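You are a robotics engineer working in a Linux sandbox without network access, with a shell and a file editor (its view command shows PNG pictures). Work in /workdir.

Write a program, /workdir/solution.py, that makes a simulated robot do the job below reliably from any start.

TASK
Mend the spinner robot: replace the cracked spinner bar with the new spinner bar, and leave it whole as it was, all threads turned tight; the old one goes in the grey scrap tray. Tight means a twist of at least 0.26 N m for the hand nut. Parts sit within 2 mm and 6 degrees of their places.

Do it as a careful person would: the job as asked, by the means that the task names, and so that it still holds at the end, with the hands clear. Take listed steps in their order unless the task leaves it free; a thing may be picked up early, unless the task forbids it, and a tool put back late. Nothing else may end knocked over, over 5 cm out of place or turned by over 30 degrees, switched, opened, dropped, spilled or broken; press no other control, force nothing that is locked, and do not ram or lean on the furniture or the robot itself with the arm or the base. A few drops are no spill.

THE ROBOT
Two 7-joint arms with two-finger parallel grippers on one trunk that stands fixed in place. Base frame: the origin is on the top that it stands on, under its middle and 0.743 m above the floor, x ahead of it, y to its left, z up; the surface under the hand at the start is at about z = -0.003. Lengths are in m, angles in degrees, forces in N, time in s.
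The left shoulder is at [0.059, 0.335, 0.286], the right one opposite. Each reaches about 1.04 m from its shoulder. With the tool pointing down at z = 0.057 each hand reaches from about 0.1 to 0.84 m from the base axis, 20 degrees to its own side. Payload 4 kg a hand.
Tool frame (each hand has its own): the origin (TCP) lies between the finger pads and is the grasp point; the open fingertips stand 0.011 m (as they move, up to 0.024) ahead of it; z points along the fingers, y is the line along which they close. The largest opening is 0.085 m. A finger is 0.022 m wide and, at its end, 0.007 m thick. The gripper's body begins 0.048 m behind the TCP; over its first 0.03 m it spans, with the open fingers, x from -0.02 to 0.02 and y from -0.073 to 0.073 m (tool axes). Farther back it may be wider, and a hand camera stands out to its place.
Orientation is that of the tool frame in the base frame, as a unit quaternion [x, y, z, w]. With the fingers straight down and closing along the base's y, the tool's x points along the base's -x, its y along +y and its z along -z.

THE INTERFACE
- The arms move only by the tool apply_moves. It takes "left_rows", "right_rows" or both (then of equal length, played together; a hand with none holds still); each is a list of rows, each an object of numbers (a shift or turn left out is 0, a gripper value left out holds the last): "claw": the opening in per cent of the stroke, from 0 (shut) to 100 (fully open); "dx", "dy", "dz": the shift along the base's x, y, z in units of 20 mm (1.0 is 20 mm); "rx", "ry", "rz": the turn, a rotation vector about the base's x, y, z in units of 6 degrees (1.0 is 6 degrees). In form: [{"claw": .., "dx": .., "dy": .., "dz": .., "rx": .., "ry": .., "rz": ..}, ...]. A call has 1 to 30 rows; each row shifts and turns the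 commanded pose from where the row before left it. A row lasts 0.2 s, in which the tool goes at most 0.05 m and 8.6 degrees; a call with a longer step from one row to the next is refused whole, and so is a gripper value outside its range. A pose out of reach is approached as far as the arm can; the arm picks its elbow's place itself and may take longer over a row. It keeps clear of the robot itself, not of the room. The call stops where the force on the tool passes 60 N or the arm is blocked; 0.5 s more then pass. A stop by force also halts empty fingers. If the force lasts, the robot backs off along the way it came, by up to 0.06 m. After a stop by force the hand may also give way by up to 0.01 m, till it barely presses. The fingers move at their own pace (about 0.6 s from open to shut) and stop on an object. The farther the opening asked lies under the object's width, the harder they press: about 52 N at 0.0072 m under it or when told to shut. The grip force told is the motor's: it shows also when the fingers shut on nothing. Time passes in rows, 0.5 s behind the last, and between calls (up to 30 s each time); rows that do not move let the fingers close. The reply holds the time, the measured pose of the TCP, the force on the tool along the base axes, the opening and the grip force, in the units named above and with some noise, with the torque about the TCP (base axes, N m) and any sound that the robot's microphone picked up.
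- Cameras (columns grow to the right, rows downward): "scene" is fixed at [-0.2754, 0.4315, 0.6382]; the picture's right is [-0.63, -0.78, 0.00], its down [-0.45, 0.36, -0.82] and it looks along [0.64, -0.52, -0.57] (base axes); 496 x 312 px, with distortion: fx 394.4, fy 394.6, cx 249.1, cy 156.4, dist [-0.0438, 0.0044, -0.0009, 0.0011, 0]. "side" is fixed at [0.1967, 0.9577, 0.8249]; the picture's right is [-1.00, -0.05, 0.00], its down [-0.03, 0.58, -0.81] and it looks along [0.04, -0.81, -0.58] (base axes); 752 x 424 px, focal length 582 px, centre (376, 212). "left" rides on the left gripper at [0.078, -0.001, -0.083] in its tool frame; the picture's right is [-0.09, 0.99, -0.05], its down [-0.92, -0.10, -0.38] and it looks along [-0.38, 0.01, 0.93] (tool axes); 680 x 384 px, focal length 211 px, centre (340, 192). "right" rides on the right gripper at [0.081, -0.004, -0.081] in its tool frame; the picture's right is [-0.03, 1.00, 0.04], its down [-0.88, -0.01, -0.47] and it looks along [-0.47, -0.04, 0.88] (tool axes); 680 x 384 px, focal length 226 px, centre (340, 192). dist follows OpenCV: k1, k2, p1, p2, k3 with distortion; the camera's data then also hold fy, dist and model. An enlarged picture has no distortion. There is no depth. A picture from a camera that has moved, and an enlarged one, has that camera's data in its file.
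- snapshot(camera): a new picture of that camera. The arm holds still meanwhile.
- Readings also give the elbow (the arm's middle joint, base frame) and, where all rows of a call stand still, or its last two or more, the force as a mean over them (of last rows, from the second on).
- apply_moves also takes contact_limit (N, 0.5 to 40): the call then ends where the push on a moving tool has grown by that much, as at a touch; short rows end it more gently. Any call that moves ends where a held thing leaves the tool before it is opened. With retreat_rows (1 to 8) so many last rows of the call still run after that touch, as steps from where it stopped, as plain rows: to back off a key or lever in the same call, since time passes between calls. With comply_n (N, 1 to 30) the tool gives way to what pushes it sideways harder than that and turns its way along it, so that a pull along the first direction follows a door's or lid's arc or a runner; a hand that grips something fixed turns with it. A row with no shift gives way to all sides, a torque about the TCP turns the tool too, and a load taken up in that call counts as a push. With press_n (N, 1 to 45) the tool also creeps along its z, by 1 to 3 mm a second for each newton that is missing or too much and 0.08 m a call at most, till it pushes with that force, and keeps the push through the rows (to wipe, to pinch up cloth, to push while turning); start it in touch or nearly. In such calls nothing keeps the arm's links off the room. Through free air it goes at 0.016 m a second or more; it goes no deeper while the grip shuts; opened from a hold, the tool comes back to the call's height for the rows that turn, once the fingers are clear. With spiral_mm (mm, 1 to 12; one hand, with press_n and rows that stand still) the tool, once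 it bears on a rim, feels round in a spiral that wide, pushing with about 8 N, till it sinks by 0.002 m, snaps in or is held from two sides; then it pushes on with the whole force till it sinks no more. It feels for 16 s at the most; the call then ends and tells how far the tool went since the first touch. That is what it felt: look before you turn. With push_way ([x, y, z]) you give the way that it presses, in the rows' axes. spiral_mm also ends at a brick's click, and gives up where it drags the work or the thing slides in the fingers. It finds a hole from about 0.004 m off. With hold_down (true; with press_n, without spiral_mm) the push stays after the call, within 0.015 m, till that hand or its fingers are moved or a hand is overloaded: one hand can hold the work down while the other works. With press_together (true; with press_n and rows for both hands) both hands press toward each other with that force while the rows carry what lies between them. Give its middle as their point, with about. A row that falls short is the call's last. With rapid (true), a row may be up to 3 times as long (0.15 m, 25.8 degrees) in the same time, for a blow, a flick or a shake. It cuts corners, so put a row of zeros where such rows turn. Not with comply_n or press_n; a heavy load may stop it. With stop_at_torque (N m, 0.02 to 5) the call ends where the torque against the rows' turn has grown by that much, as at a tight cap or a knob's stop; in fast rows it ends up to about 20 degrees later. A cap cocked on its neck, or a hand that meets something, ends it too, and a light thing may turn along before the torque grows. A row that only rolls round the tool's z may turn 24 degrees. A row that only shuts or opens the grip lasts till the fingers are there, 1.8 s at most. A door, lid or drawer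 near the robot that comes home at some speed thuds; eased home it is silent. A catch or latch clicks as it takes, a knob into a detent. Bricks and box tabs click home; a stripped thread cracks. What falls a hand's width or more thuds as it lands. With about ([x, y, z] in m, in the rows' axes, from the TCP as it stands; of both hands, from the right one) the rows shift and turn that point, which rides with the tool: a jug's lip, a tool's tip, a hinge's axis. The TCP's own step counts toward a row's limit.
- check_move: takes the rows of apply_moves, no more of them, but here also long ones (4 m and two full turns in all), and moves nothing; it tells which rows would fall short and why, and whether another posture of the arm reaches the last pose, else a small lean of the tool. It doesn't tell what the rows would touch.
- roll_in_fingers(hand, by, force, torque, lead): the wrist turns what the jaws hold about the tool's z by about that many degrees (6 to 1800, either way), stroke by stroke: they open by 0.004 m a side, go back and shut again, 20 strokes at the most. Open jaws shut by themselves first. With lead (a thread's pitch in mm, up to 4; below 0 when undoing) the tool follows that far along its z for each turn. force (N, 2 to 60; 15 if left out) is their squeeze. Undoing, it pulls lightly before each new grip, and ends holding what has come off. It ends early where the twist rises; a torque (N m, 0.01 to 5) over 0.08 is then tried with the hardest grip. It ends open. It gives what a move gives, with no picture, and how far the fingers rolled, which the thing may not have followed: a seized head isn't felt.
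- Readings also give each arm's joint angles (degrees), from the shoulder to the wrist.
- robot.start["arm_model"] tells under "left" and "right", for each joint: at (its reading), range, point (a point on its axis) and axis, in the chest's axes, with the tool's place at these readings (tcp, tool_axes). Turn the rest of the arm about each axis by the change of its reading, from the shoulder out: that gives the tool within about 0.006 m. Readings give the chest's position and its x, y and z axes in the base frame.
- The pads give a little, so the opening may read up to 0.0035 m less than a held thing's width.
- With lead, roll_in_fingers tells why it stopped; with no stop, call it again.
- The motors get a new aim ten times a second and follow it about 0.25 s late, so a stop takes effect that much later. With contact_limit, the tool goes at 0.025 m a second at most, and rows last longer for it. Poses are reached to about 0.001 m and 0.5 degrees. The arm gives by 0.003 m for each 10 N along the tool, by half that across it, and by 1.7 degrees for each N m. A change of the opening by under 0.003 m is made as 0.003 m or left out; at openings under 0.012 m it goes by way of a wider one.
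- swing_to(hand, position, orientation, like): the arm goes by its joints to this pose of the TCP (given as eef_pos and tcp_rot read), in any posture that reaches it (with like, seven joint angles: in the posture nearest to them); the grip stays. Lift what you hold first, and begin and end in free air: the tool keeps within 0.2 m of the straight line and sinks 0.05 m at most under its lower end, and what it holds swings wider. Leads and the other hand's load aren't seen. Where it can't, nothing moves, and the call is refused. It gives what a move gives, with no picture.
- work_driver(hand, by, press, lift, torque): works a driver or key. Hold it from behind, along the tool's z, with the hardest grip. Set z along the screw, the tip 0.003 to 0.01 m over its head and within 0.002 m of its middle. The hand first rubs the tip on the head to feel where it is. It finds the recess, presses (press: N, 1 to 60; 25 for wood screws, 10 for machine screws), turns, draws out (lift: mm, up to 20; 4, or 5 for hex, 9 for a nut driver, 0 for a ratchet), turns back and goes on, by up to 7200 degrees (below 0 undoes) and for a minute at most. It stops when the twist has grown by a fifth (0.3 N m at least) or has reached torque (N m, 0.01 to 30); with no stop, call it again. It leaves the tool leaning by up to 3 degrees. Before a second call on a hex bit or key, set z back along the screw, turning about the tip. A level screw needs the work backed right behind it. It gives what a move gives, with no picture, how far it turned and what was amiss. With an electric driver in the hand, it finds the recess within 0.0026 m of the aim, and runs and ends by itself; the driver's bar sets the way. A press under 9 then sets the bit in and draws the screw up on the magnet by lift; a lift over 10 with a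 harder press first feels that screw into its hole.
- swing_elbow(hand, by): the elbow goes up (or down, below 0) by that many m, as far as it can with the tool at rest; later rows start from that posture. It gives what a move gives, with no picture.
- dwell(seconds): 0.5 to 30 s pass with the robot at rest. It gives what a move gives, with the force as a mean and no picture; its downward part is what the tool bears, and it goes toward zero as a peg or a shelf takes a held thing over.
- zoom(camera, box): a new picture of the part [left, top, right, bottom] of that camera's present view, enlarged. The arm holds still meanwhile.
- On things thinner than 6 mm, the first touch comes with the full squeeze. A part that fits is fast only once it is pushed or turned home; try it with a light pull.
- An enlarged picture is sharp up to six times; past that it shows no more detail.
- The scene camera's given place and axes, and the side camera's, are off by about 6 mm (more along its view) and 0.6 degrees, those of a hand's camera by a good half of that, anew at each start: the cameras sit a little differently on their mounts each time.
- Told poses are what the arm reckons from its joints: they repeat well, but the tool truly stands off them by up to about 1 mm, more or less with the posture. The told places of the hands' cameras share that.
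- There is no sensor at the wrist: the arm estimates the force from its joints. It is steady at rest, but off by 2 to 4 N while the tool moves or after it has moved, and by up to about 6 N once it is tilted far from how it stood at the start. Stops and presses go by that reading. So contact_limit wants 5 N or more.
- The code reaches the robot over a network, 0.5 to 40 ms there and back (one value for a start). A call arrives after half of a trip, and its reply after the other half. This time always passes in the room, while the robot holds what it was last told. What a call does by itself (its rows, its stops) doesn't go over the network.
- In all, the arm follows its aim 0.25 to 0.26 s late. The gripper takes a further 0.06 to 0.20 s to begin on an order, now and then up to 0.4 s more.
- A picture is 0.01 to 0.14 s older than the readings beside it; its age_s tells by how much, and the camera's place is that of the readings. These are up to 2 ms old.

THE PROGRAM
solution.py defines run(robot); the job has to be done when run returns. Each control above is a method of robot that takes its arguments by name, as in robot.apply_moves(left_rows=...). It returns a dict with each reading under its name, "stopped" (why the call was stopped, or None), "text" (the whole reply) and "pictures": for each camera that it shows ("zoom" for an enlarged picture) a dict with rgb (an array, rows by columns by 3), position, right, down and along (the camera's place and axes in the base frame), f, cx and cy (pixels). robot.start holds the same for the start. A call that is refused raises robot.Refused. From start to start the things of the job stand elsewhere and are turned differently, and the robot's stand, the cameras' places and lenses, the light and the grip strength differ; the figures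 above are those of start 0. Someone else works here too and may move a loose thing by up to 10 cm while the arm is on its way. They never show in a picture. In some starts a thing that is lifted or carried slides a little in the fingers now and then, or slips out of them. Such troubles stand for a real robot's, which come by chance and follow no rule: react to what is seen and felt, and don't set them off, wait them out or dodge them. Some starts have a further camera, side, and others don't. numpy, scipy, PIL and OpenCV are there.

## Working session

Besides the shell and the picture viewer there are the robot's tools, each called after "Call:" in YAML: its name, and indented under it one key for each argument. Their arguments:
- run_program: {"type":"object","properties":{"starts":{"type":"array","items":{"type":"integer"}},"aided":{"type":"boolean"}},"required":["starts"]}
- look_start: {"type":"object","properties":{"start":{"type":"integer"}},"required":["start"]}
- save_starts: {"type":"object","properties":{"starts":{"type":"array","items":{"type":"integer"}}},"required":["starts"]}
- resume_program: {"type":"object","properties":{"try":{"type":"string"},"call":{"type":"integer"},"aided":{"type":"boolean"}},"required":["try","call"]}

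Start 0 reads:
t: 0.0
left_eef_pos: [0.4212, 0.1847, 0.3119]
left_tcp_rot: [0.0, 1.0, 0.0, 0.0]
left_contact_force: [-0.1, 0.0, 0.2]
left_ft_torque: [-0.01, -0.01, -0.01]
left_finger_gap: 0.0853
left_grip_force: 0.1
left_joint angles: [-8.4, 15.3, -39.1, 91.6, 9.9, 76.7, 148.0]
left_elbow: [0.165, 0.352, 0.6929]
right_eef_pos: [0.486, -0.2433, 0.2664]
right_tcp_rot: [0.0, 1.0, 0.001, 0.001]
right_contact_force: [-0.1, 0.0, 0.1]
right_ft_torque: [-0.01, 0.0, 0.0]
right_finger_gap: 0.0853
right_grip_force: 0.1
right_joint angles: [-30.3, 36.0, -70.7, 89.2, 34.4, 79.3, 136.6]
right_elbow: [0.264, -0.4609, 0.6301]
chest position: [0.0, 0.0001, 0.2858]
chest axes: [[1.0, 0.0002, 0.0], [-0.0002, 1.0, 0.0], [0.0, 0.0, 1.0]]
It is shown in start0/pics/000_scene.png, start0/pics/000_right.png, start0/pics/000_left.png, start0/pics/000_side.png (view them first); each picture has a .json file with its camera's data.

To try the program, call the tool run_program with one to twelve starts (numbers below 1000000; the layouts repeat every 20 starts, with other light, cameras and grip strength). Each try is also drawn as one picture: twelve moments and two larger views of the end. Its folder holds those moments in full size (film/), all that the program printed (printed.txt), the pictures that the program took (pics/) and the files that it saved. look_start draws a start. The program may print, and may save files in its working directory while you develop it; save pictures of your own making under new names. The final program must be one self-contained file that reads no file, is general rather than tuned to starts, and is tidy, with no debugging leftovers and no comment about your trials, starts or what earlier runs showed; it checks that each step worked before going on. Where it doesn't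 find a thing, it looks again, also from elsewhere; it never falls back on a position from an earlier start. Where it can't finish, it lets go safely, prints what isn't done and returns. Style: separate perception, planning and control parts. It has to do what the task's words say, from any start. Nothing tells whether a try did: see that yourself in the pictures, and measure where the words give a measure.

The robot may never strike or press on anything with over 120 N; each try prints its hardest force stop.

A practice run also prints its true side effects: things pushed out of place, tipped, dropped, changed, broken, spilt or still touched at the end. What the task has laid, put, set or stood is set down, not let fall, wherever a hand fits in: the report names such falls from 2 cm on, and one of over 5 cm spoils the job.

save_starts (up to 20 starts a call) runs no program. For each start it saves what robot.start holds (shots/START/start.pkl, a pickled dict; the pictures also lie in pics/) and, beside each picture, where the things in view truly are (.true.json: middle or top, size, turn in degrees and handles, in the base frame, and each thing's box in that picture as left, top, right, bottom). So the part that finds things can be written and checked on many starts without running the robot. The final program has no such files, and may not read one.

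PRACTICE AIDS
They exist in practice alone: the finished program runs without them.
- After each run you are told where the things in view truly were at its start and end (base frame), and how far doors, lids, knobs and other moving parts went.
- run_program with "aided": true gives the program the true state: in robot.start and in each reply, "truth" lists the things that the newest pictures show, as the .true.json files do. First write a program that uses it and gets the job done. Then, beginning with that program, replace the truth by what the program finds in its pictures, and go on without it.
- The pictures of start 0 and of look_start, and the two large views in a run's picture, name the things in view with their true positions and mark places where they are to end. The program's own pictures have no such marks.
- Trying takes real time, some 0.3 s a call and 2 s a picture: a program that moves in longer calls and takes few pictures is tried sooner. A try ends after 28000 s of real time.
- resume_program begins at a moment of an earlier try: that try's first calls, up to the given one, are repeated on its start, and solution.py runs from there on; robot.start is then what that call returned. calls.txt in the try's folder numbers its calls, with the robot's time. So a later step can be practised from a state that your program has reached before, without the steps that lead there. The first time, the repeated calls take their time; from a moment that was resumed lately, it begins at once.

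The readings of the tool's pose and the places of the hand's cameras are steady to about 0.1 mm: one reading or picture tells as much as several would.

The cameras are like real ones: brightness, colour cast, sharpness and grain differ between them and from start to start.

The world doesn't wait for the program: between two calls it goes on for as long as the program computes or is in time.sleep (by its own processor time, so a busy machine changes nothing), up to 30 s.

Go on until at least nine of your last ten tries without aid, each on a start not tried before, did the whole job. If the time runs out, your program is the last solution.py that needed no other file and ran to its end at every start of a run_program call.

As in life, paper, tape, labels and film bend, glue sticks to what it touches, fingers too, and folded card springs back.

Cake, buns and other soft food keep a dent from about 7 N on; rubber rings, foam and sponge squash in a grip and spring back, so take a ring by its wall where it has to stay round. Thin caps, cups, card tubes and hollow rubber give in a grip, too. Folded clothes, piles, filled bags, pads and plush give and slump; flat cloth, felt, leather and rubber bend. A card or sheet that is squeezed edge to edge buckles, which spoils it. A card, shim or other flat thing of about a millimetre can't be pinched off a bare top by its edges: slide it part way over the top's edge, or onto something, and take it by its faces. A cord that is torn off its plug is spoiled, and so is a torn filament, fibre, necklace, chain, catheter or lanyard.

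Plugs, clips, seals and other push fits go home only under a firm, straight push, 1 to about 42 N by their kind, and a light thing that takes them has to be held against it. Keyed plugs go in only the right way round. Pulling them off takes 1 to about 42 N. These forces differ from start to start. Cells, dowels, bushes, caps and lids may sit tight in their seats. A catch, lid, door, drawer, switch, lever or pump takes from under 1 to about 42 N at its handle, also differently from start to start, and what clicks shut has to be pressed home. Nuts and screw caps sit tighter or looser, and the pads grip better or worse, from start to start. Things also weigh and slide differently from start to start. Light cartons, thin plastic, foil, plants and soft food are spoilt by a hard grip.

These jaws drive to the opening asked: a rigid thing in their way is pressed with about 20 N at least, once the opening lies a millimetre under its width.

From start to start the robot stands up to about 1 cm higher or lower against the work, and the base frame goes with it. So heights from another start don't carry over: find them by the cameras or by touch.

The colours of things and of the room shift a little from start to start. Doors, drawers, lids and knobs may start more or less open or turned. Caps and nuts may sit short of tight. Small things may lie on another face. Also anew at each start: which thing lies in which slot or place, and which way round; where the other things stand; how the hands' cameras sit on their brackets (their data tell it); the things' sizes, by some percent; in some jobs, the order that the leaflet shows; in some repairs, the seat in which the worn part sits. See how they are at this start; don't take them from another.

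```bash
cd /workdir; ls -laR . | head -50; for f in start0/pics/*.json; do echo $f; cat $f; echo; done; nproc; python3 -c "import cv2, scipy, numpy; print(cv2.__version__, scipy.__version__, numpy.__version__)"
```

```text
.:
total 16
drwxr-xr-x  4 agent agent 4096 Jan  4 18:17 .
drwxr-xr-x 22 root  root  4096 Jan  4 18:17 ..
drwxr-xr-x  2 agent agent 4096 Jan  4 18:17 pics
drwxr-xr-x  3 agent agent 4096 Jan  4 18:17 start0

./pics:
total 8
drwxr-xr-x 2 agent agent 4096 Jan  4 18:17 .
drwxr-xr-x 4 agent agent 4096 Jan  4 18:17 ..

./start0:
total 12
drwxr-xr-x 3 agent agent 4096 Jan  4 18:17 .
drwxr-xr-x 4 agent agent 4096 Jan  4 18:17 ..
drwxr-xr-x 2 agent agent 4096 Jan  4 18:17 pics

./start0/pics:
total 1392
drwxr-xr-x 2 agent agent   4096 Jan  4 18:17 .
drwxr-xr-x 3 agent agent   4096 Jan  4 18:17 ..
-rw-r--r-- 1 agent agent    193 Jan  1  1970 000_left.json
-rw-r--r-- 1 agent agent 415068 Jan  1  1970 000_left.png
-rw-r--r-- 1 agent agent    199 Jan  1  1970 000_right.json
-rw-r--r-- 1 agent agent 325757 Jan  1  1970 000_right.png
-rw-r--r-- 1 agent agent    278 Jan  1  1970 000_scene.json
-rw-r--r-- 1 agent agent 240662 Jan  1  1970 000_scene.png
-rw-r--r-- 1 agent agent    198 Jan  1  1970 000_side.json
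-rw-r--r-- 1 agent agent 409719 Jan  1  1970 000_side.png
start0/pics/000_left.json
{"position": [0.3426, 0.184, 0.3946], "right": [0.0875, 0.995, 0.0474], "down": [0.9208, -0.0989, 0.3771], "along": [0.38, 0.0106, -0.925], "f": 211.4, "cx": 340.0, "cy": 192.0, "age_s": 0.088}
start0/pics/000_right.json
{"position": [0.4059, -0.2495, 0.3469], "right": [0.0272, 0.999, -0.0338], "down": [0.8818, -0.008, 0.4715], "along": [0.4707, -0.0427, -0.8812], "f": 225.6, "cx": 340.0, "cy": 192.0, "age_s": 0.108}
start0/pics/000_scene.json
{"position": [-0.2754, 0.4315, 0.6382], "right": [-0.6309, -0.7759, 0.0], "down": [-0.4454, 0.3621, -0.8188], "along": [0.6353, -0.5166, -0.574], "f": 394.4, "cx": 249.1, "cy": 156.4, "fy": 394.6, "dist": [-0.0438, 0.0044, -0.0009, 0.0011, 0], "model": "radial", "age_s": 0.103}
start0/pics/000_side.json
{"position": [0.1967, 0.9577, 0.8249], "right": [-0.9989, -0.0468, 0.0], "down": [-0.0273, 0.5819, -0.8128], "along": [0.038, -0.8119, -0.5825], "f": 582.5, "cx": 376.0, "cy": 212.0, "age_s": 0.085}
2
4.12.0 1.16.1 2.3.5
```

View /workdir/start0/pics/000_scene.png

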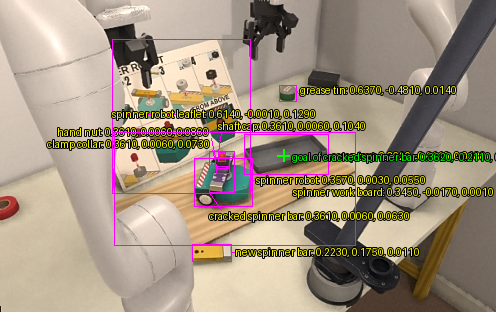

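View /workdir/start0/pics/000_right.png

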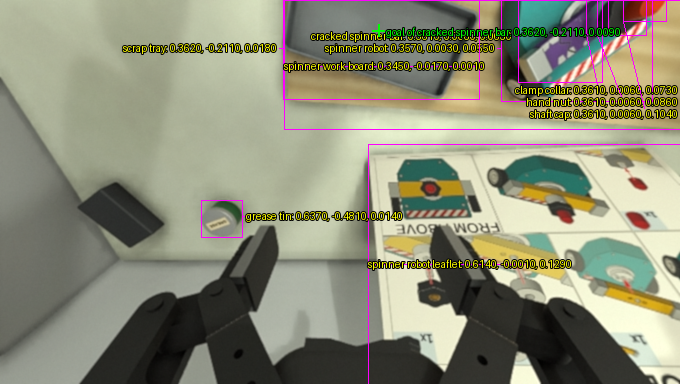

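View /workdir/start0/pics/000_left.png

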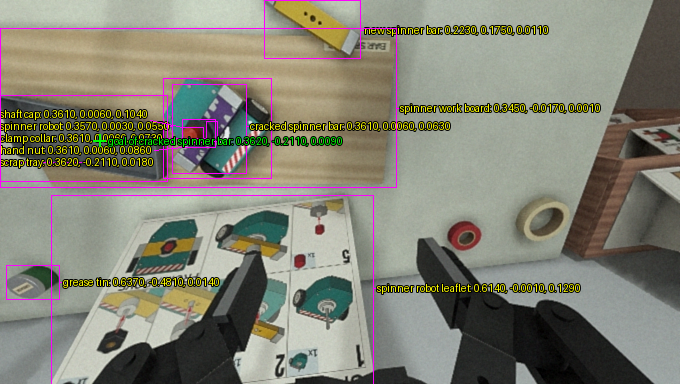

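View /workdir/start0/pics/000_side.png

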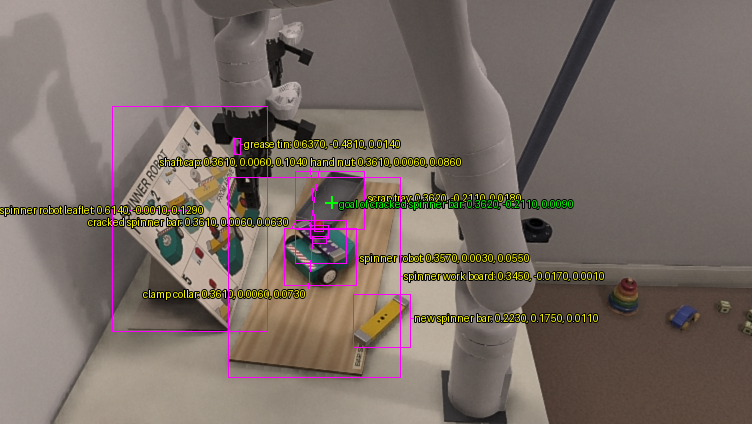

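Call:
save_starts:
  starts: [0,1,2,3,4,5,6,7,8,9,10,11,12,13,14,15,16,17,18,19]

```text
shots/0: start.pkl, pics/000_scene.true.json, pics/000_right.true.json, pics/000_left.true.json, pics/000_side.true.json
shots/1: start.pkl, 
shots/2: start.pkl, pics/000_scene.true.json, pics/000_right.true.json, pics/000_left.true.json, pics/000_side.true.json
shots/3: start.pkl, pics/000_scene.true.json, pics/000_right.true.json, pics/000_left.true.json, pics/000_side.true.json
shots/4: start.pkl, pics/000_scene.true.json, pics/000_right.true.json, pics/000_left.true.json, pics/000_side.true.json
shots/5: start.pkl, pics/000_scene.true.json, pics/000_right.true.json, pics/000_left.true.json, pics/000_side.true.json
shots/6: start.pkl, pics/000_scene.true.json, pics/000_right.true.json, pics/000_left.true.json, pics/000_side.true.json
shots/7: start.pkl, pics/000_scene.true.json, pics/000_right.true.json, pics/000_left.true.json, pics/000_side.true.json
shots/8: start.pkl, pics/000_scene.true.json, pics/000_right.true.json, pics/000_left.true.json, pics/000_side.true.json
shots/9: start.pkl, pics/000_scene.true.json, pics/000_right.true.json, pics/000_left.true.json, pics/000_side.true.json
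shots/10: start.pkl, pics/000_scene.true.json, pics/000_right.true.json, pics/000_left.true.json, pics/000_side.true.json
shots/11: start.pkl, pics/000_scene.true.json, pics/000_right.true.json, pics/000_left.true.json, pics/000_side.true.json
shots/12: start.pkl, 
shots/13: start.pkl, pics/000_scene.true.json, pics/000_right.true.json, pics/000_left.true.json, pics/000_side.true.json
shots/14: start.pkl, pics/000_scene.true.json, pics/000_right.true.json, pics/000_left.true.json, pics/000_side.true.json
shots/15: start.pkl, pics/000_scene.true.json, pics/000_right.true.json, pics/000_left.true.json, pics/000_side.true.json
shots/16: start.pkl, pics/000_scene.true.json, pics/000_right.true.json, pics/000_left.true.json, pics/000_side.true.json
shots/17: start.pkl, pics/000_scene.true.json, pics/000_right.true.json, pics/000_left.true.json, pics/000_side.true.json
shots/18: start.pkl, pics/000_scene.true.json, pics/000_right.true.json, pics/000_left.true.json, pics/000_side.true.json
shots/19: start.pkl, pics/000_scene.true.json, pics/000_right.true.json, pics/000_left.true.json, pics/000_side.true.json
```

```bash
cd /workdir; ls shots/0/pics shots/1/pics; cat shots/0/pics/000_scene.true.json; echo; python3 -c "
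import pickle
for s in (0,1):
  d=pickle.load(open(f'shots/{s}/start.pkl','rb'))
  for k,v in d.items():
    if k=='pictures':
        for c,p in v.items(): print(c,{a:(b if a!='rgb' else b.shape) for a,b in p.items()})
    else: print(k,repr(v))
"
```

```text
shots/0/pics:
000_left.json
000_left.png
000_left.true.json
000_right.json
000_right.png
000_right.true.json
000_scene.json
000_scene.png
000_scene.true.json
000_side.json
000_side.png
000_side.true.json

shots/1/pics:
000_left.json
000_left.png
000_right.json
000_right.png
000_scene.json
000_scene.png
000_side.json
000_side.png
{"time_s": 0.0, "things": [{"name": "spinner robot", "centre": [0.357, 0.003, 0.055], "size": [0.143, 0.125, 0.098], "yaw": -48.0, "tilt": 0, "foot_top_z": [0.005, 0.104], "box": [194, 158, 252, 206]}, {"name": "new spinner bar", "centre": [0.223, 0.175, 0.011], "size": [0.143, 0.031, 0.015], "yaw": -124.0, "tilt": 8, "foot_top_z": [-0.003, 0.025], "box": [192, 244, 231, 261]}, {"name": "clamp collar", "centre": [0.361, 0.006, 0.073], "size": [0.029, 0.029, 0.012], "yaw": -48.0, "tilt": 0, "foot_top_z": [0.067, 0.079], "box": [216, 166, 229, 173]}, {"name": "hand nut", "centre": [0.361, 0.006, 0.086], "size": [0.037, 0.032, 0.014], "yaw": -48.0, "tilt": 0, "foot_top_z": [0.079, 0.093], "box": [215, 157, 229, 168]}, {"name": "shaft cap", "centre": [0.361, 0.006, 0.104], "size": [0.017, 0.017, 0.017], "yaw": -48.0, "tilt": 0, "foot_top_z": [0.095, 0.113], "box": [218, 152, 225, 161]}, {"name": "cracked spinner bar", "centre": [0.361, 0.006, 0.063], "size": [0.143, 0.031, 0.015], "yaw": -48.0, "tilt": 0, "foot_top_z": [0.056, 0.071], "box": [209, 151, 234, 192]}, {"name": "grey scrap tray", "top": [0.362, -0.211, 0.009], "size": [0.208, 0.089], "yaw": 73.0}, {"name": "scrap tray", "centre": [0.362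, -0.211, 0.018], "size": [0.215, 0.095, 0.025], "yaw": 73.0, "tilt": 0, "foot_top_z": [0.005, 0.03], "box": [244, 134, 328, 174]}, {"name": "spinner robot leaflet", "centre": [0.614, -0.001, 0.129], "size": [0.42, 0.193, 0.265], "yaw": -88.0, "tilt": 0, "foot_top_z": [-0.003, 0.262], "box": [112, 39, 250, 193]}, {"name": "spinner work board", "centre": [0.345, -0.017, 0.001], "size": [0.616, 0.241, 0.009], "yaw": -95.0, "tilt": 0, "foot_top_z": [-0.003, 0.005], "box": [114, 132, 355, 245]}, {"name": "grease tin", "centre": [0.637, -0.481, 0.014], "size": [0.06, 0.06, 0.035], "yaw": -69.0, "tilt": 0, "foot_top_z": [-0.003, 0.032], "box": [279, 85, 296, 101]}]}
stopped None
text 't: 0.0\nleft_eef_pos: [0.4212, 0.1847, 0.3119]\nleft_tcp_rot: [0.0, 1.0, 0.0, 0.0]\nleft_contact_force: [-0.1, 0.0, 0.2]\nleft_ft_torque: [-0.01, -0.01, -0.01]\nleft_finger_gap: 0.0853\nleft_grip_force: 0.1\nleft_joint angles: [-8.4, 15.3, -39.1, 91.6, 9.9, 76.7, 148.0]\nleft_elbow: [0.165, 0.352, 0.6929]\nright_eef_pos: [0.486, -0.2433, 0.2664]\nright_tcp_rot: [0.0, 1.0, 0.001, 0.001]\nright_contact_force: [-0.1, 0.0, 0.1]\nright_ft_torque: [-0.01, 0.0, 0.0]\nright_finger_gap: 0.0853\nright_grip_force: 0.1\nright_joint angles: [-30.3, 36.0, -70.7, 89.2, 34.4, 79.3, 136.6]\nright_elbow: [0.264, -0.4609, 0.6301]\nchest position: [0.0, 0.0001, 0.2858]\nchest axes: [[1.0, 0.0002, 0.0], [-0.0002, 1.0, 0.0], [0.0, 0.0, 1.0]]'
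t 0.0
left_eef_pos [0.4212, 0.1847, 0.3119]
left_tcp_rot [0.0, 1.0, 0.0, 0.0]
left_contact_force [-0.1, 0.0, 0.2]
left_ft_torque [-0.01, -0.01, -0.01]
left_finger_gap 0.0853
left_grip_force 0.1
left_joint angles [-8.4, 15.3, -39.1, 91.6, 9.9, 76.7, 148.0]
left_elbow [0.165, 0.352, 0.6929]
right_eef_pos [0.486, -0.2433, 0.2664]
right_tcp_rot [0.0, 1.0, 0.001, 0.001]
right_contact_force [-0.1, 0.0, 0.1]
right_ft_torque [-0.01, 0.0, 0.0]
right_finger_gap 0.0853
right_grip_force 0.1
right_joint angles [-30.3, 36.0, -70.7, 89.2, 34.4, 79.3, 136.6]
right_elbow [0.264, -0.4609, 0.6301]
chest position [0.0, 0.0001, 0.2858]
chest axes [[1.0, 0.0002, 0.0], [-0.0002, 1.0, 0.0], [0.0, 0.0, 1.0]]
scene {'position': array([-0.2754,  0.4315,  0.6382]), 'right': array([-0.6309, -0.7759,  0.    ]), 'down': array([-0.4454,  0.3621, -0.8188]), 'along': array([ 0.6353, -0.5166, -0.574 ]), 'f': 394.4, 'cx': 249.1, 'cy': 156.4, 'fy': 394.6, 'dist': array([-0.0438,  0.0044, -0.0009,  0.0011,  0.    ]), 'model': 'radial', 'age_s': 0.103, 'rgb': (312, 496, 3)}
right {'position': array([ 0.4059, -0.2495,  0.3469]), 'right': array([ 0.0272,  0.999 , -0.0338]), 'down': array([ 0.8818, -0.008 ,  0.4715]), 'along': array([ 0.4707, -0.0427, -0.8812]), 'f': 225.6, 'cx': 340.0, 'cy': 192.0, 'age_s': 0.108, 'rgb': (384, 680, 3)}
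left {'position': array([0.3426, 0.184 , 0.3946]), 'right': array([0.0875, 0.995 , 0.0474]), 'down': array([ 0.9208, -0.0989,  0.3771]), 'along': array([ 0.38  ,  0.0106, -0.925 ]), 'f': 211.4, 'cx': 340.0, 'cy': 192.0, 'age_s': 0.088, 'rgb': (384, 680, 3)}
side {'position': array([0.1967, 0.9577, 0.8249]), 'right': array([-0.9989, -0.0468,  0.    ]), 'down': array([-0.0273,  0.5819, -0.8128]), 'along': array([ 0.038 , -0.8119, -0.5825]), 'f': 582.5, 'cx': 376.0, 'cy': 212.0, 'age_s': 0.085, 'rgb': (424, 752, 3)}
arm_model {'left': {'at': [-8.38, 15.29, -39.09, 91.55, 9.86, 76.67, 148.01], 'range': [[-175.0, 175.0], [-126.0, 126.0], [-175.0, 175.0], [2.0, 145.0], [-175.0, 175.0], [-117.0, 117.0], [-175.0, 175.0]], 'point': [[0.06, 0.33, -0.1283], [0.0592, 0.3353, 0.0], [0.1132, 0.3497, 0.203], [0.1649, 0.3523, 0.407], [0.3338, 0.2394, 0.3599], [0.4211, 0.1847, 0.3355], [0.4211, 0.1846, 0.1681]], 'axis': [[0.0, 0.0, -1.0], [-0.1457, 0.9893, 0.0], [0.2608, 0.0384, 0.9646], [0.4886, 0.8565, -0.1662], [0.8252, -0.5155, -0.2307], [0.5299, 0.8481, 0.0004], [0.0001, 0.0004, -1.0]], 'slides': [False, False, False, False, False, False, False], 'tcp': [0.4211, 0.1846, 0.026], 'tool_axes': [[-1.0, 0.0002, -0.0001], [0.0002, 1.0, 0.0004], [0.0001, 0.0004, -1.0]]}, 'right': {'at': [-30.33, 35.99, -70.72, 89.19, 34.36, 79.35, 136.58], 'range': [[-175.0, 175.0], [-126.0, 126.0], [-175.0, 175.0], [2.0, 145.0], [-175.0, 175.0], [-117.0, 117.0], [-175.0, 175.0]], 'point': [[0.06, -0.33, -0.1283], [0.0573, -0.3346, 0.0], [0.1608, -0.4026, 0.1703], [0.2644, -0.4607, 0.344], [0.4101, -0.3156, 0.3095], [0.4857, -0.244, 0.2901], [0.4858, -0.2436, 0.1227]], 'axis': [[0.0, 0.0, 1.0], [0.5049, 0.8632, 0.0], [-0.5072, 0.2967, -0.8091], [-0.4924, 0.6707, 0.5547], [-0.7144, -0.6755, 0.1826], [-0.6871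, 0.7265, -0.0002], [-0.0018, -0.0014, 1.0]], 'slides': [False, False, False, False, False, False, False], 'tcp': [0.4861, -0.2434, -0.0194], 'tool_axes': [[-1.0, 0.0003, -0.0018], [0.0003, 1.0, 0.0014], [0.0018, 0.0014, -1.0]]}}
stopped None
text 't: 0.0\nleft_eef_pos: [0.4222, 0.1824, 0.3406]\nleft_tcp_rot: [0.0, 1.0, 0.0, 0.0]\nleft_contact_force: [-0.1, 0.0, -0.1]\nleft_ft_torque: [0.01, -0.02, 0.0]\nleft_finger_gap: 0.0851\nleft_grip_force: 0.0\nleft_joint angles: [-6.7, 14.3, -37.2, 86.9, 8.7, 81.7, 149.0]\nleft_elbow: [0.159, 0.348, 0.6951]\nright_eef_pos: [0.5264, -0.2822, 0.2735]\nright_tcp_rot: [0.001, 1.0, 0.001, 0.002]\nright_contact_force: [0.0, -0.3, 0.0]\nright_ft_torque: [0.04, 0.02, -0.01]\nright_finger_gap: 0.0851\nright_grip_force: 0.0\nright_joint angles: [-27.0, 33.6, -56.0, 81.8, 27.9, 79.0, 150.3]\nright_elbow: [0.2601, -0.4412, 0.6389]\nchest position: [-0.0001, -0.0001, 0.2859]\nchest axes: [[1.0, 0.0, 0.0], [0.0, 1.0, 0.0], [0.0, 0.0, 1.0]]'
t 0.0
left_eef_pos [0.4222, 0.1824, 0.3406]
left_tcp_rot [0.0, 1.0, 0.0, 0.0]
left_contact_force [-0.1, 0.0, -0.1]
left_ft_torque [0.01, -0.02, 0.0]
left_finger_gap 0.0851
left_grip_force 0.0
left_joint angles [-6.7, 14.3, -37.2, 86.9, 8.7, 81.7, 149.0]
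left_elbow [0.159, 0.348, 0.6951]
right_eef_pos [0.5264, -0.2822, 0.2735]
right_tcp_rot [0.001, 1.0, 0.001, 0.002]
right_contact_force [0.0, -0.3, 0.0]
right_ft_torque [0.04, 0.02, -0.01]
right_finger_gap 0.0851
right_grip_force 0.0
right_joint angles [-27.0, 33.6, -56.0, 81.8, 27.9, 79.0, 150.3]
right_elbow [0.2601, -0.4412, 0.6389]
chest position [-0.0001, -0.0001, 0.2859]
chest axes [[1.0, 0.0, 0.0], [0.0, 1.0, 0.0], [0.0, 0.0, 1.0]]
scene {'position': array([-0.0186, -0.5528,  0.7474]), 'right': array([ 0.8638, -0.5039,  0.    ]), 'down': array([-0.3354, -0.575 , -0.7462]), 'along': array([ 0.376 ,  0.6446, -0.6657]), 'f': 410.3, 'cx': 255.6, 'cy': 159.8, 'fy': 409.7, 'dist': array([-0.0679,  0.0247,  0.0002,  0.001 ,  0.    ]), 'model': 'radial', 'age_s': 0.079, 'rgb': (312, 496, 3)}
right {'position': array([ 0.4459, -0.2886,  0.354 ]), 'right': array([-0.0101,  0.9982, -0.0584]), 'down': array([0.9213, 0.0319, 0.3876]), 'along': array([ 0.3887, -0.0499, -0.92  ]), 'f': 221.2, 'cx': 340.0, 'cy': 192.0, 'age_s': 0.071, 'rgb': (384, 680, 3)}
left {'position': array([0.3388, 0.1781, 0.4236]), 'right': array([0.0497, 0.9988, 0.0029]), 'down': array([ 0.9239, -0.047 ,  0.38  ]), 'along': array([ 0.3797, -0.0162, -0.925 ]), 'f': 214.9, 'cx': 340.0, 'cy': 192.0, 'age_s': 0.084, 'rgb': (384, 680, 3)}
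side {'position': array([0.3386, 0.6597, 0.6384]), 'right': array([-0.9966,  0.0821,  0.    ]), 'down': array([ 0.0523,  0.6343, -0.7713]), 'along': array([-0.0633, -0.7687, -0.6365]), 'f': 576.0, 'cx': 376.0, 'cy': 212.0, 'age_s': 0.092, 'rgb': (424, 752, 3)}
arm_model {'left': {'at': [-6.67, 14.3, -37.24, 86.92, 8.67, 81.68, 149.01], 'range': [[-175.0, 175.0], [-126.0, 126.0], [-175.0, 175.0], [2.0, 145.0], [-175.0, 175.0], [-117.0, 117.0], [-175.0, 175.0]], 'point': [[0.06, 0.33, -0.1283], [0.0594, 0.3353, 0.0], [0.1103, 0.3477, 0.2039], [0.1588, 0.3483, 0.4087], [0.3325, 0.2367, 0.3796], [0.4223, 0.1826, 0.3643], [0.4222, 0.1824, 0.1968]], 'axis': [[0.0, 0.0, -1.0], [-0.1162, 0.9932, 0.0], [0.2454, 0.0287, 0.969], [0.49, 0.8588, -0.1495], [0.8485, -0.5092, -0.1444], [0.5145, 0.8575, -0.0003], [0.0001, -0.0004, -1.0]], 'slides': [False, False, False, False, False, False, False], 'tcp': [0.4222, 0.1823, 0.0548], 'tool_axes': [[-1.0, -0.0004, -0.0001], [-0.0004, 1.0, -0.0004], [0.0001, -0.0004, -1.0]]}, 'right': {'at': [-26.97, 33.58, -55.98, 81.83, 27.86, 79.0, 150.25], 'range': [[-175.0, 175.0], [-126.0, 126.0], [-175.0, 175.0], [2.0, 145.0], [-175.0, 175.0], [-117.0, 117.0], [-175.0, 175.0]], 'point': [[0.06, -0.33, -0.1283], [0.0576, -0.3348, 0.0], [0.1584, -0.3932, 0.1753], [0.2598, -0.4409, 0.3535], [0.4353, -0.3343, 0.3172], [0.5257, -0.2827, 0.2973], [0.526, -0.2823, 0.1299]], 'axis': [[0.0, 0.0, 1.0], [0.4535, 0.8912, 0.0], [-0.493, 0.2509, -0.8331], [-0.3616, 0.8118, 0.4585], [-0.8534, -0.4863, 0.188], [-0.4952, 0.8688, -0.0005], [-0.0028, -0.001, 1.0]], 'slides': [False, False, False, False, False, False, False], 'tcp': [0.5264, -0.2822, -0.0122], 'tool_axes': [[-1.0, 0.0011, -0.0028], [0.0011, 1.0, 0.001], [0.0028, 0.001, -1.0]]}}
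```

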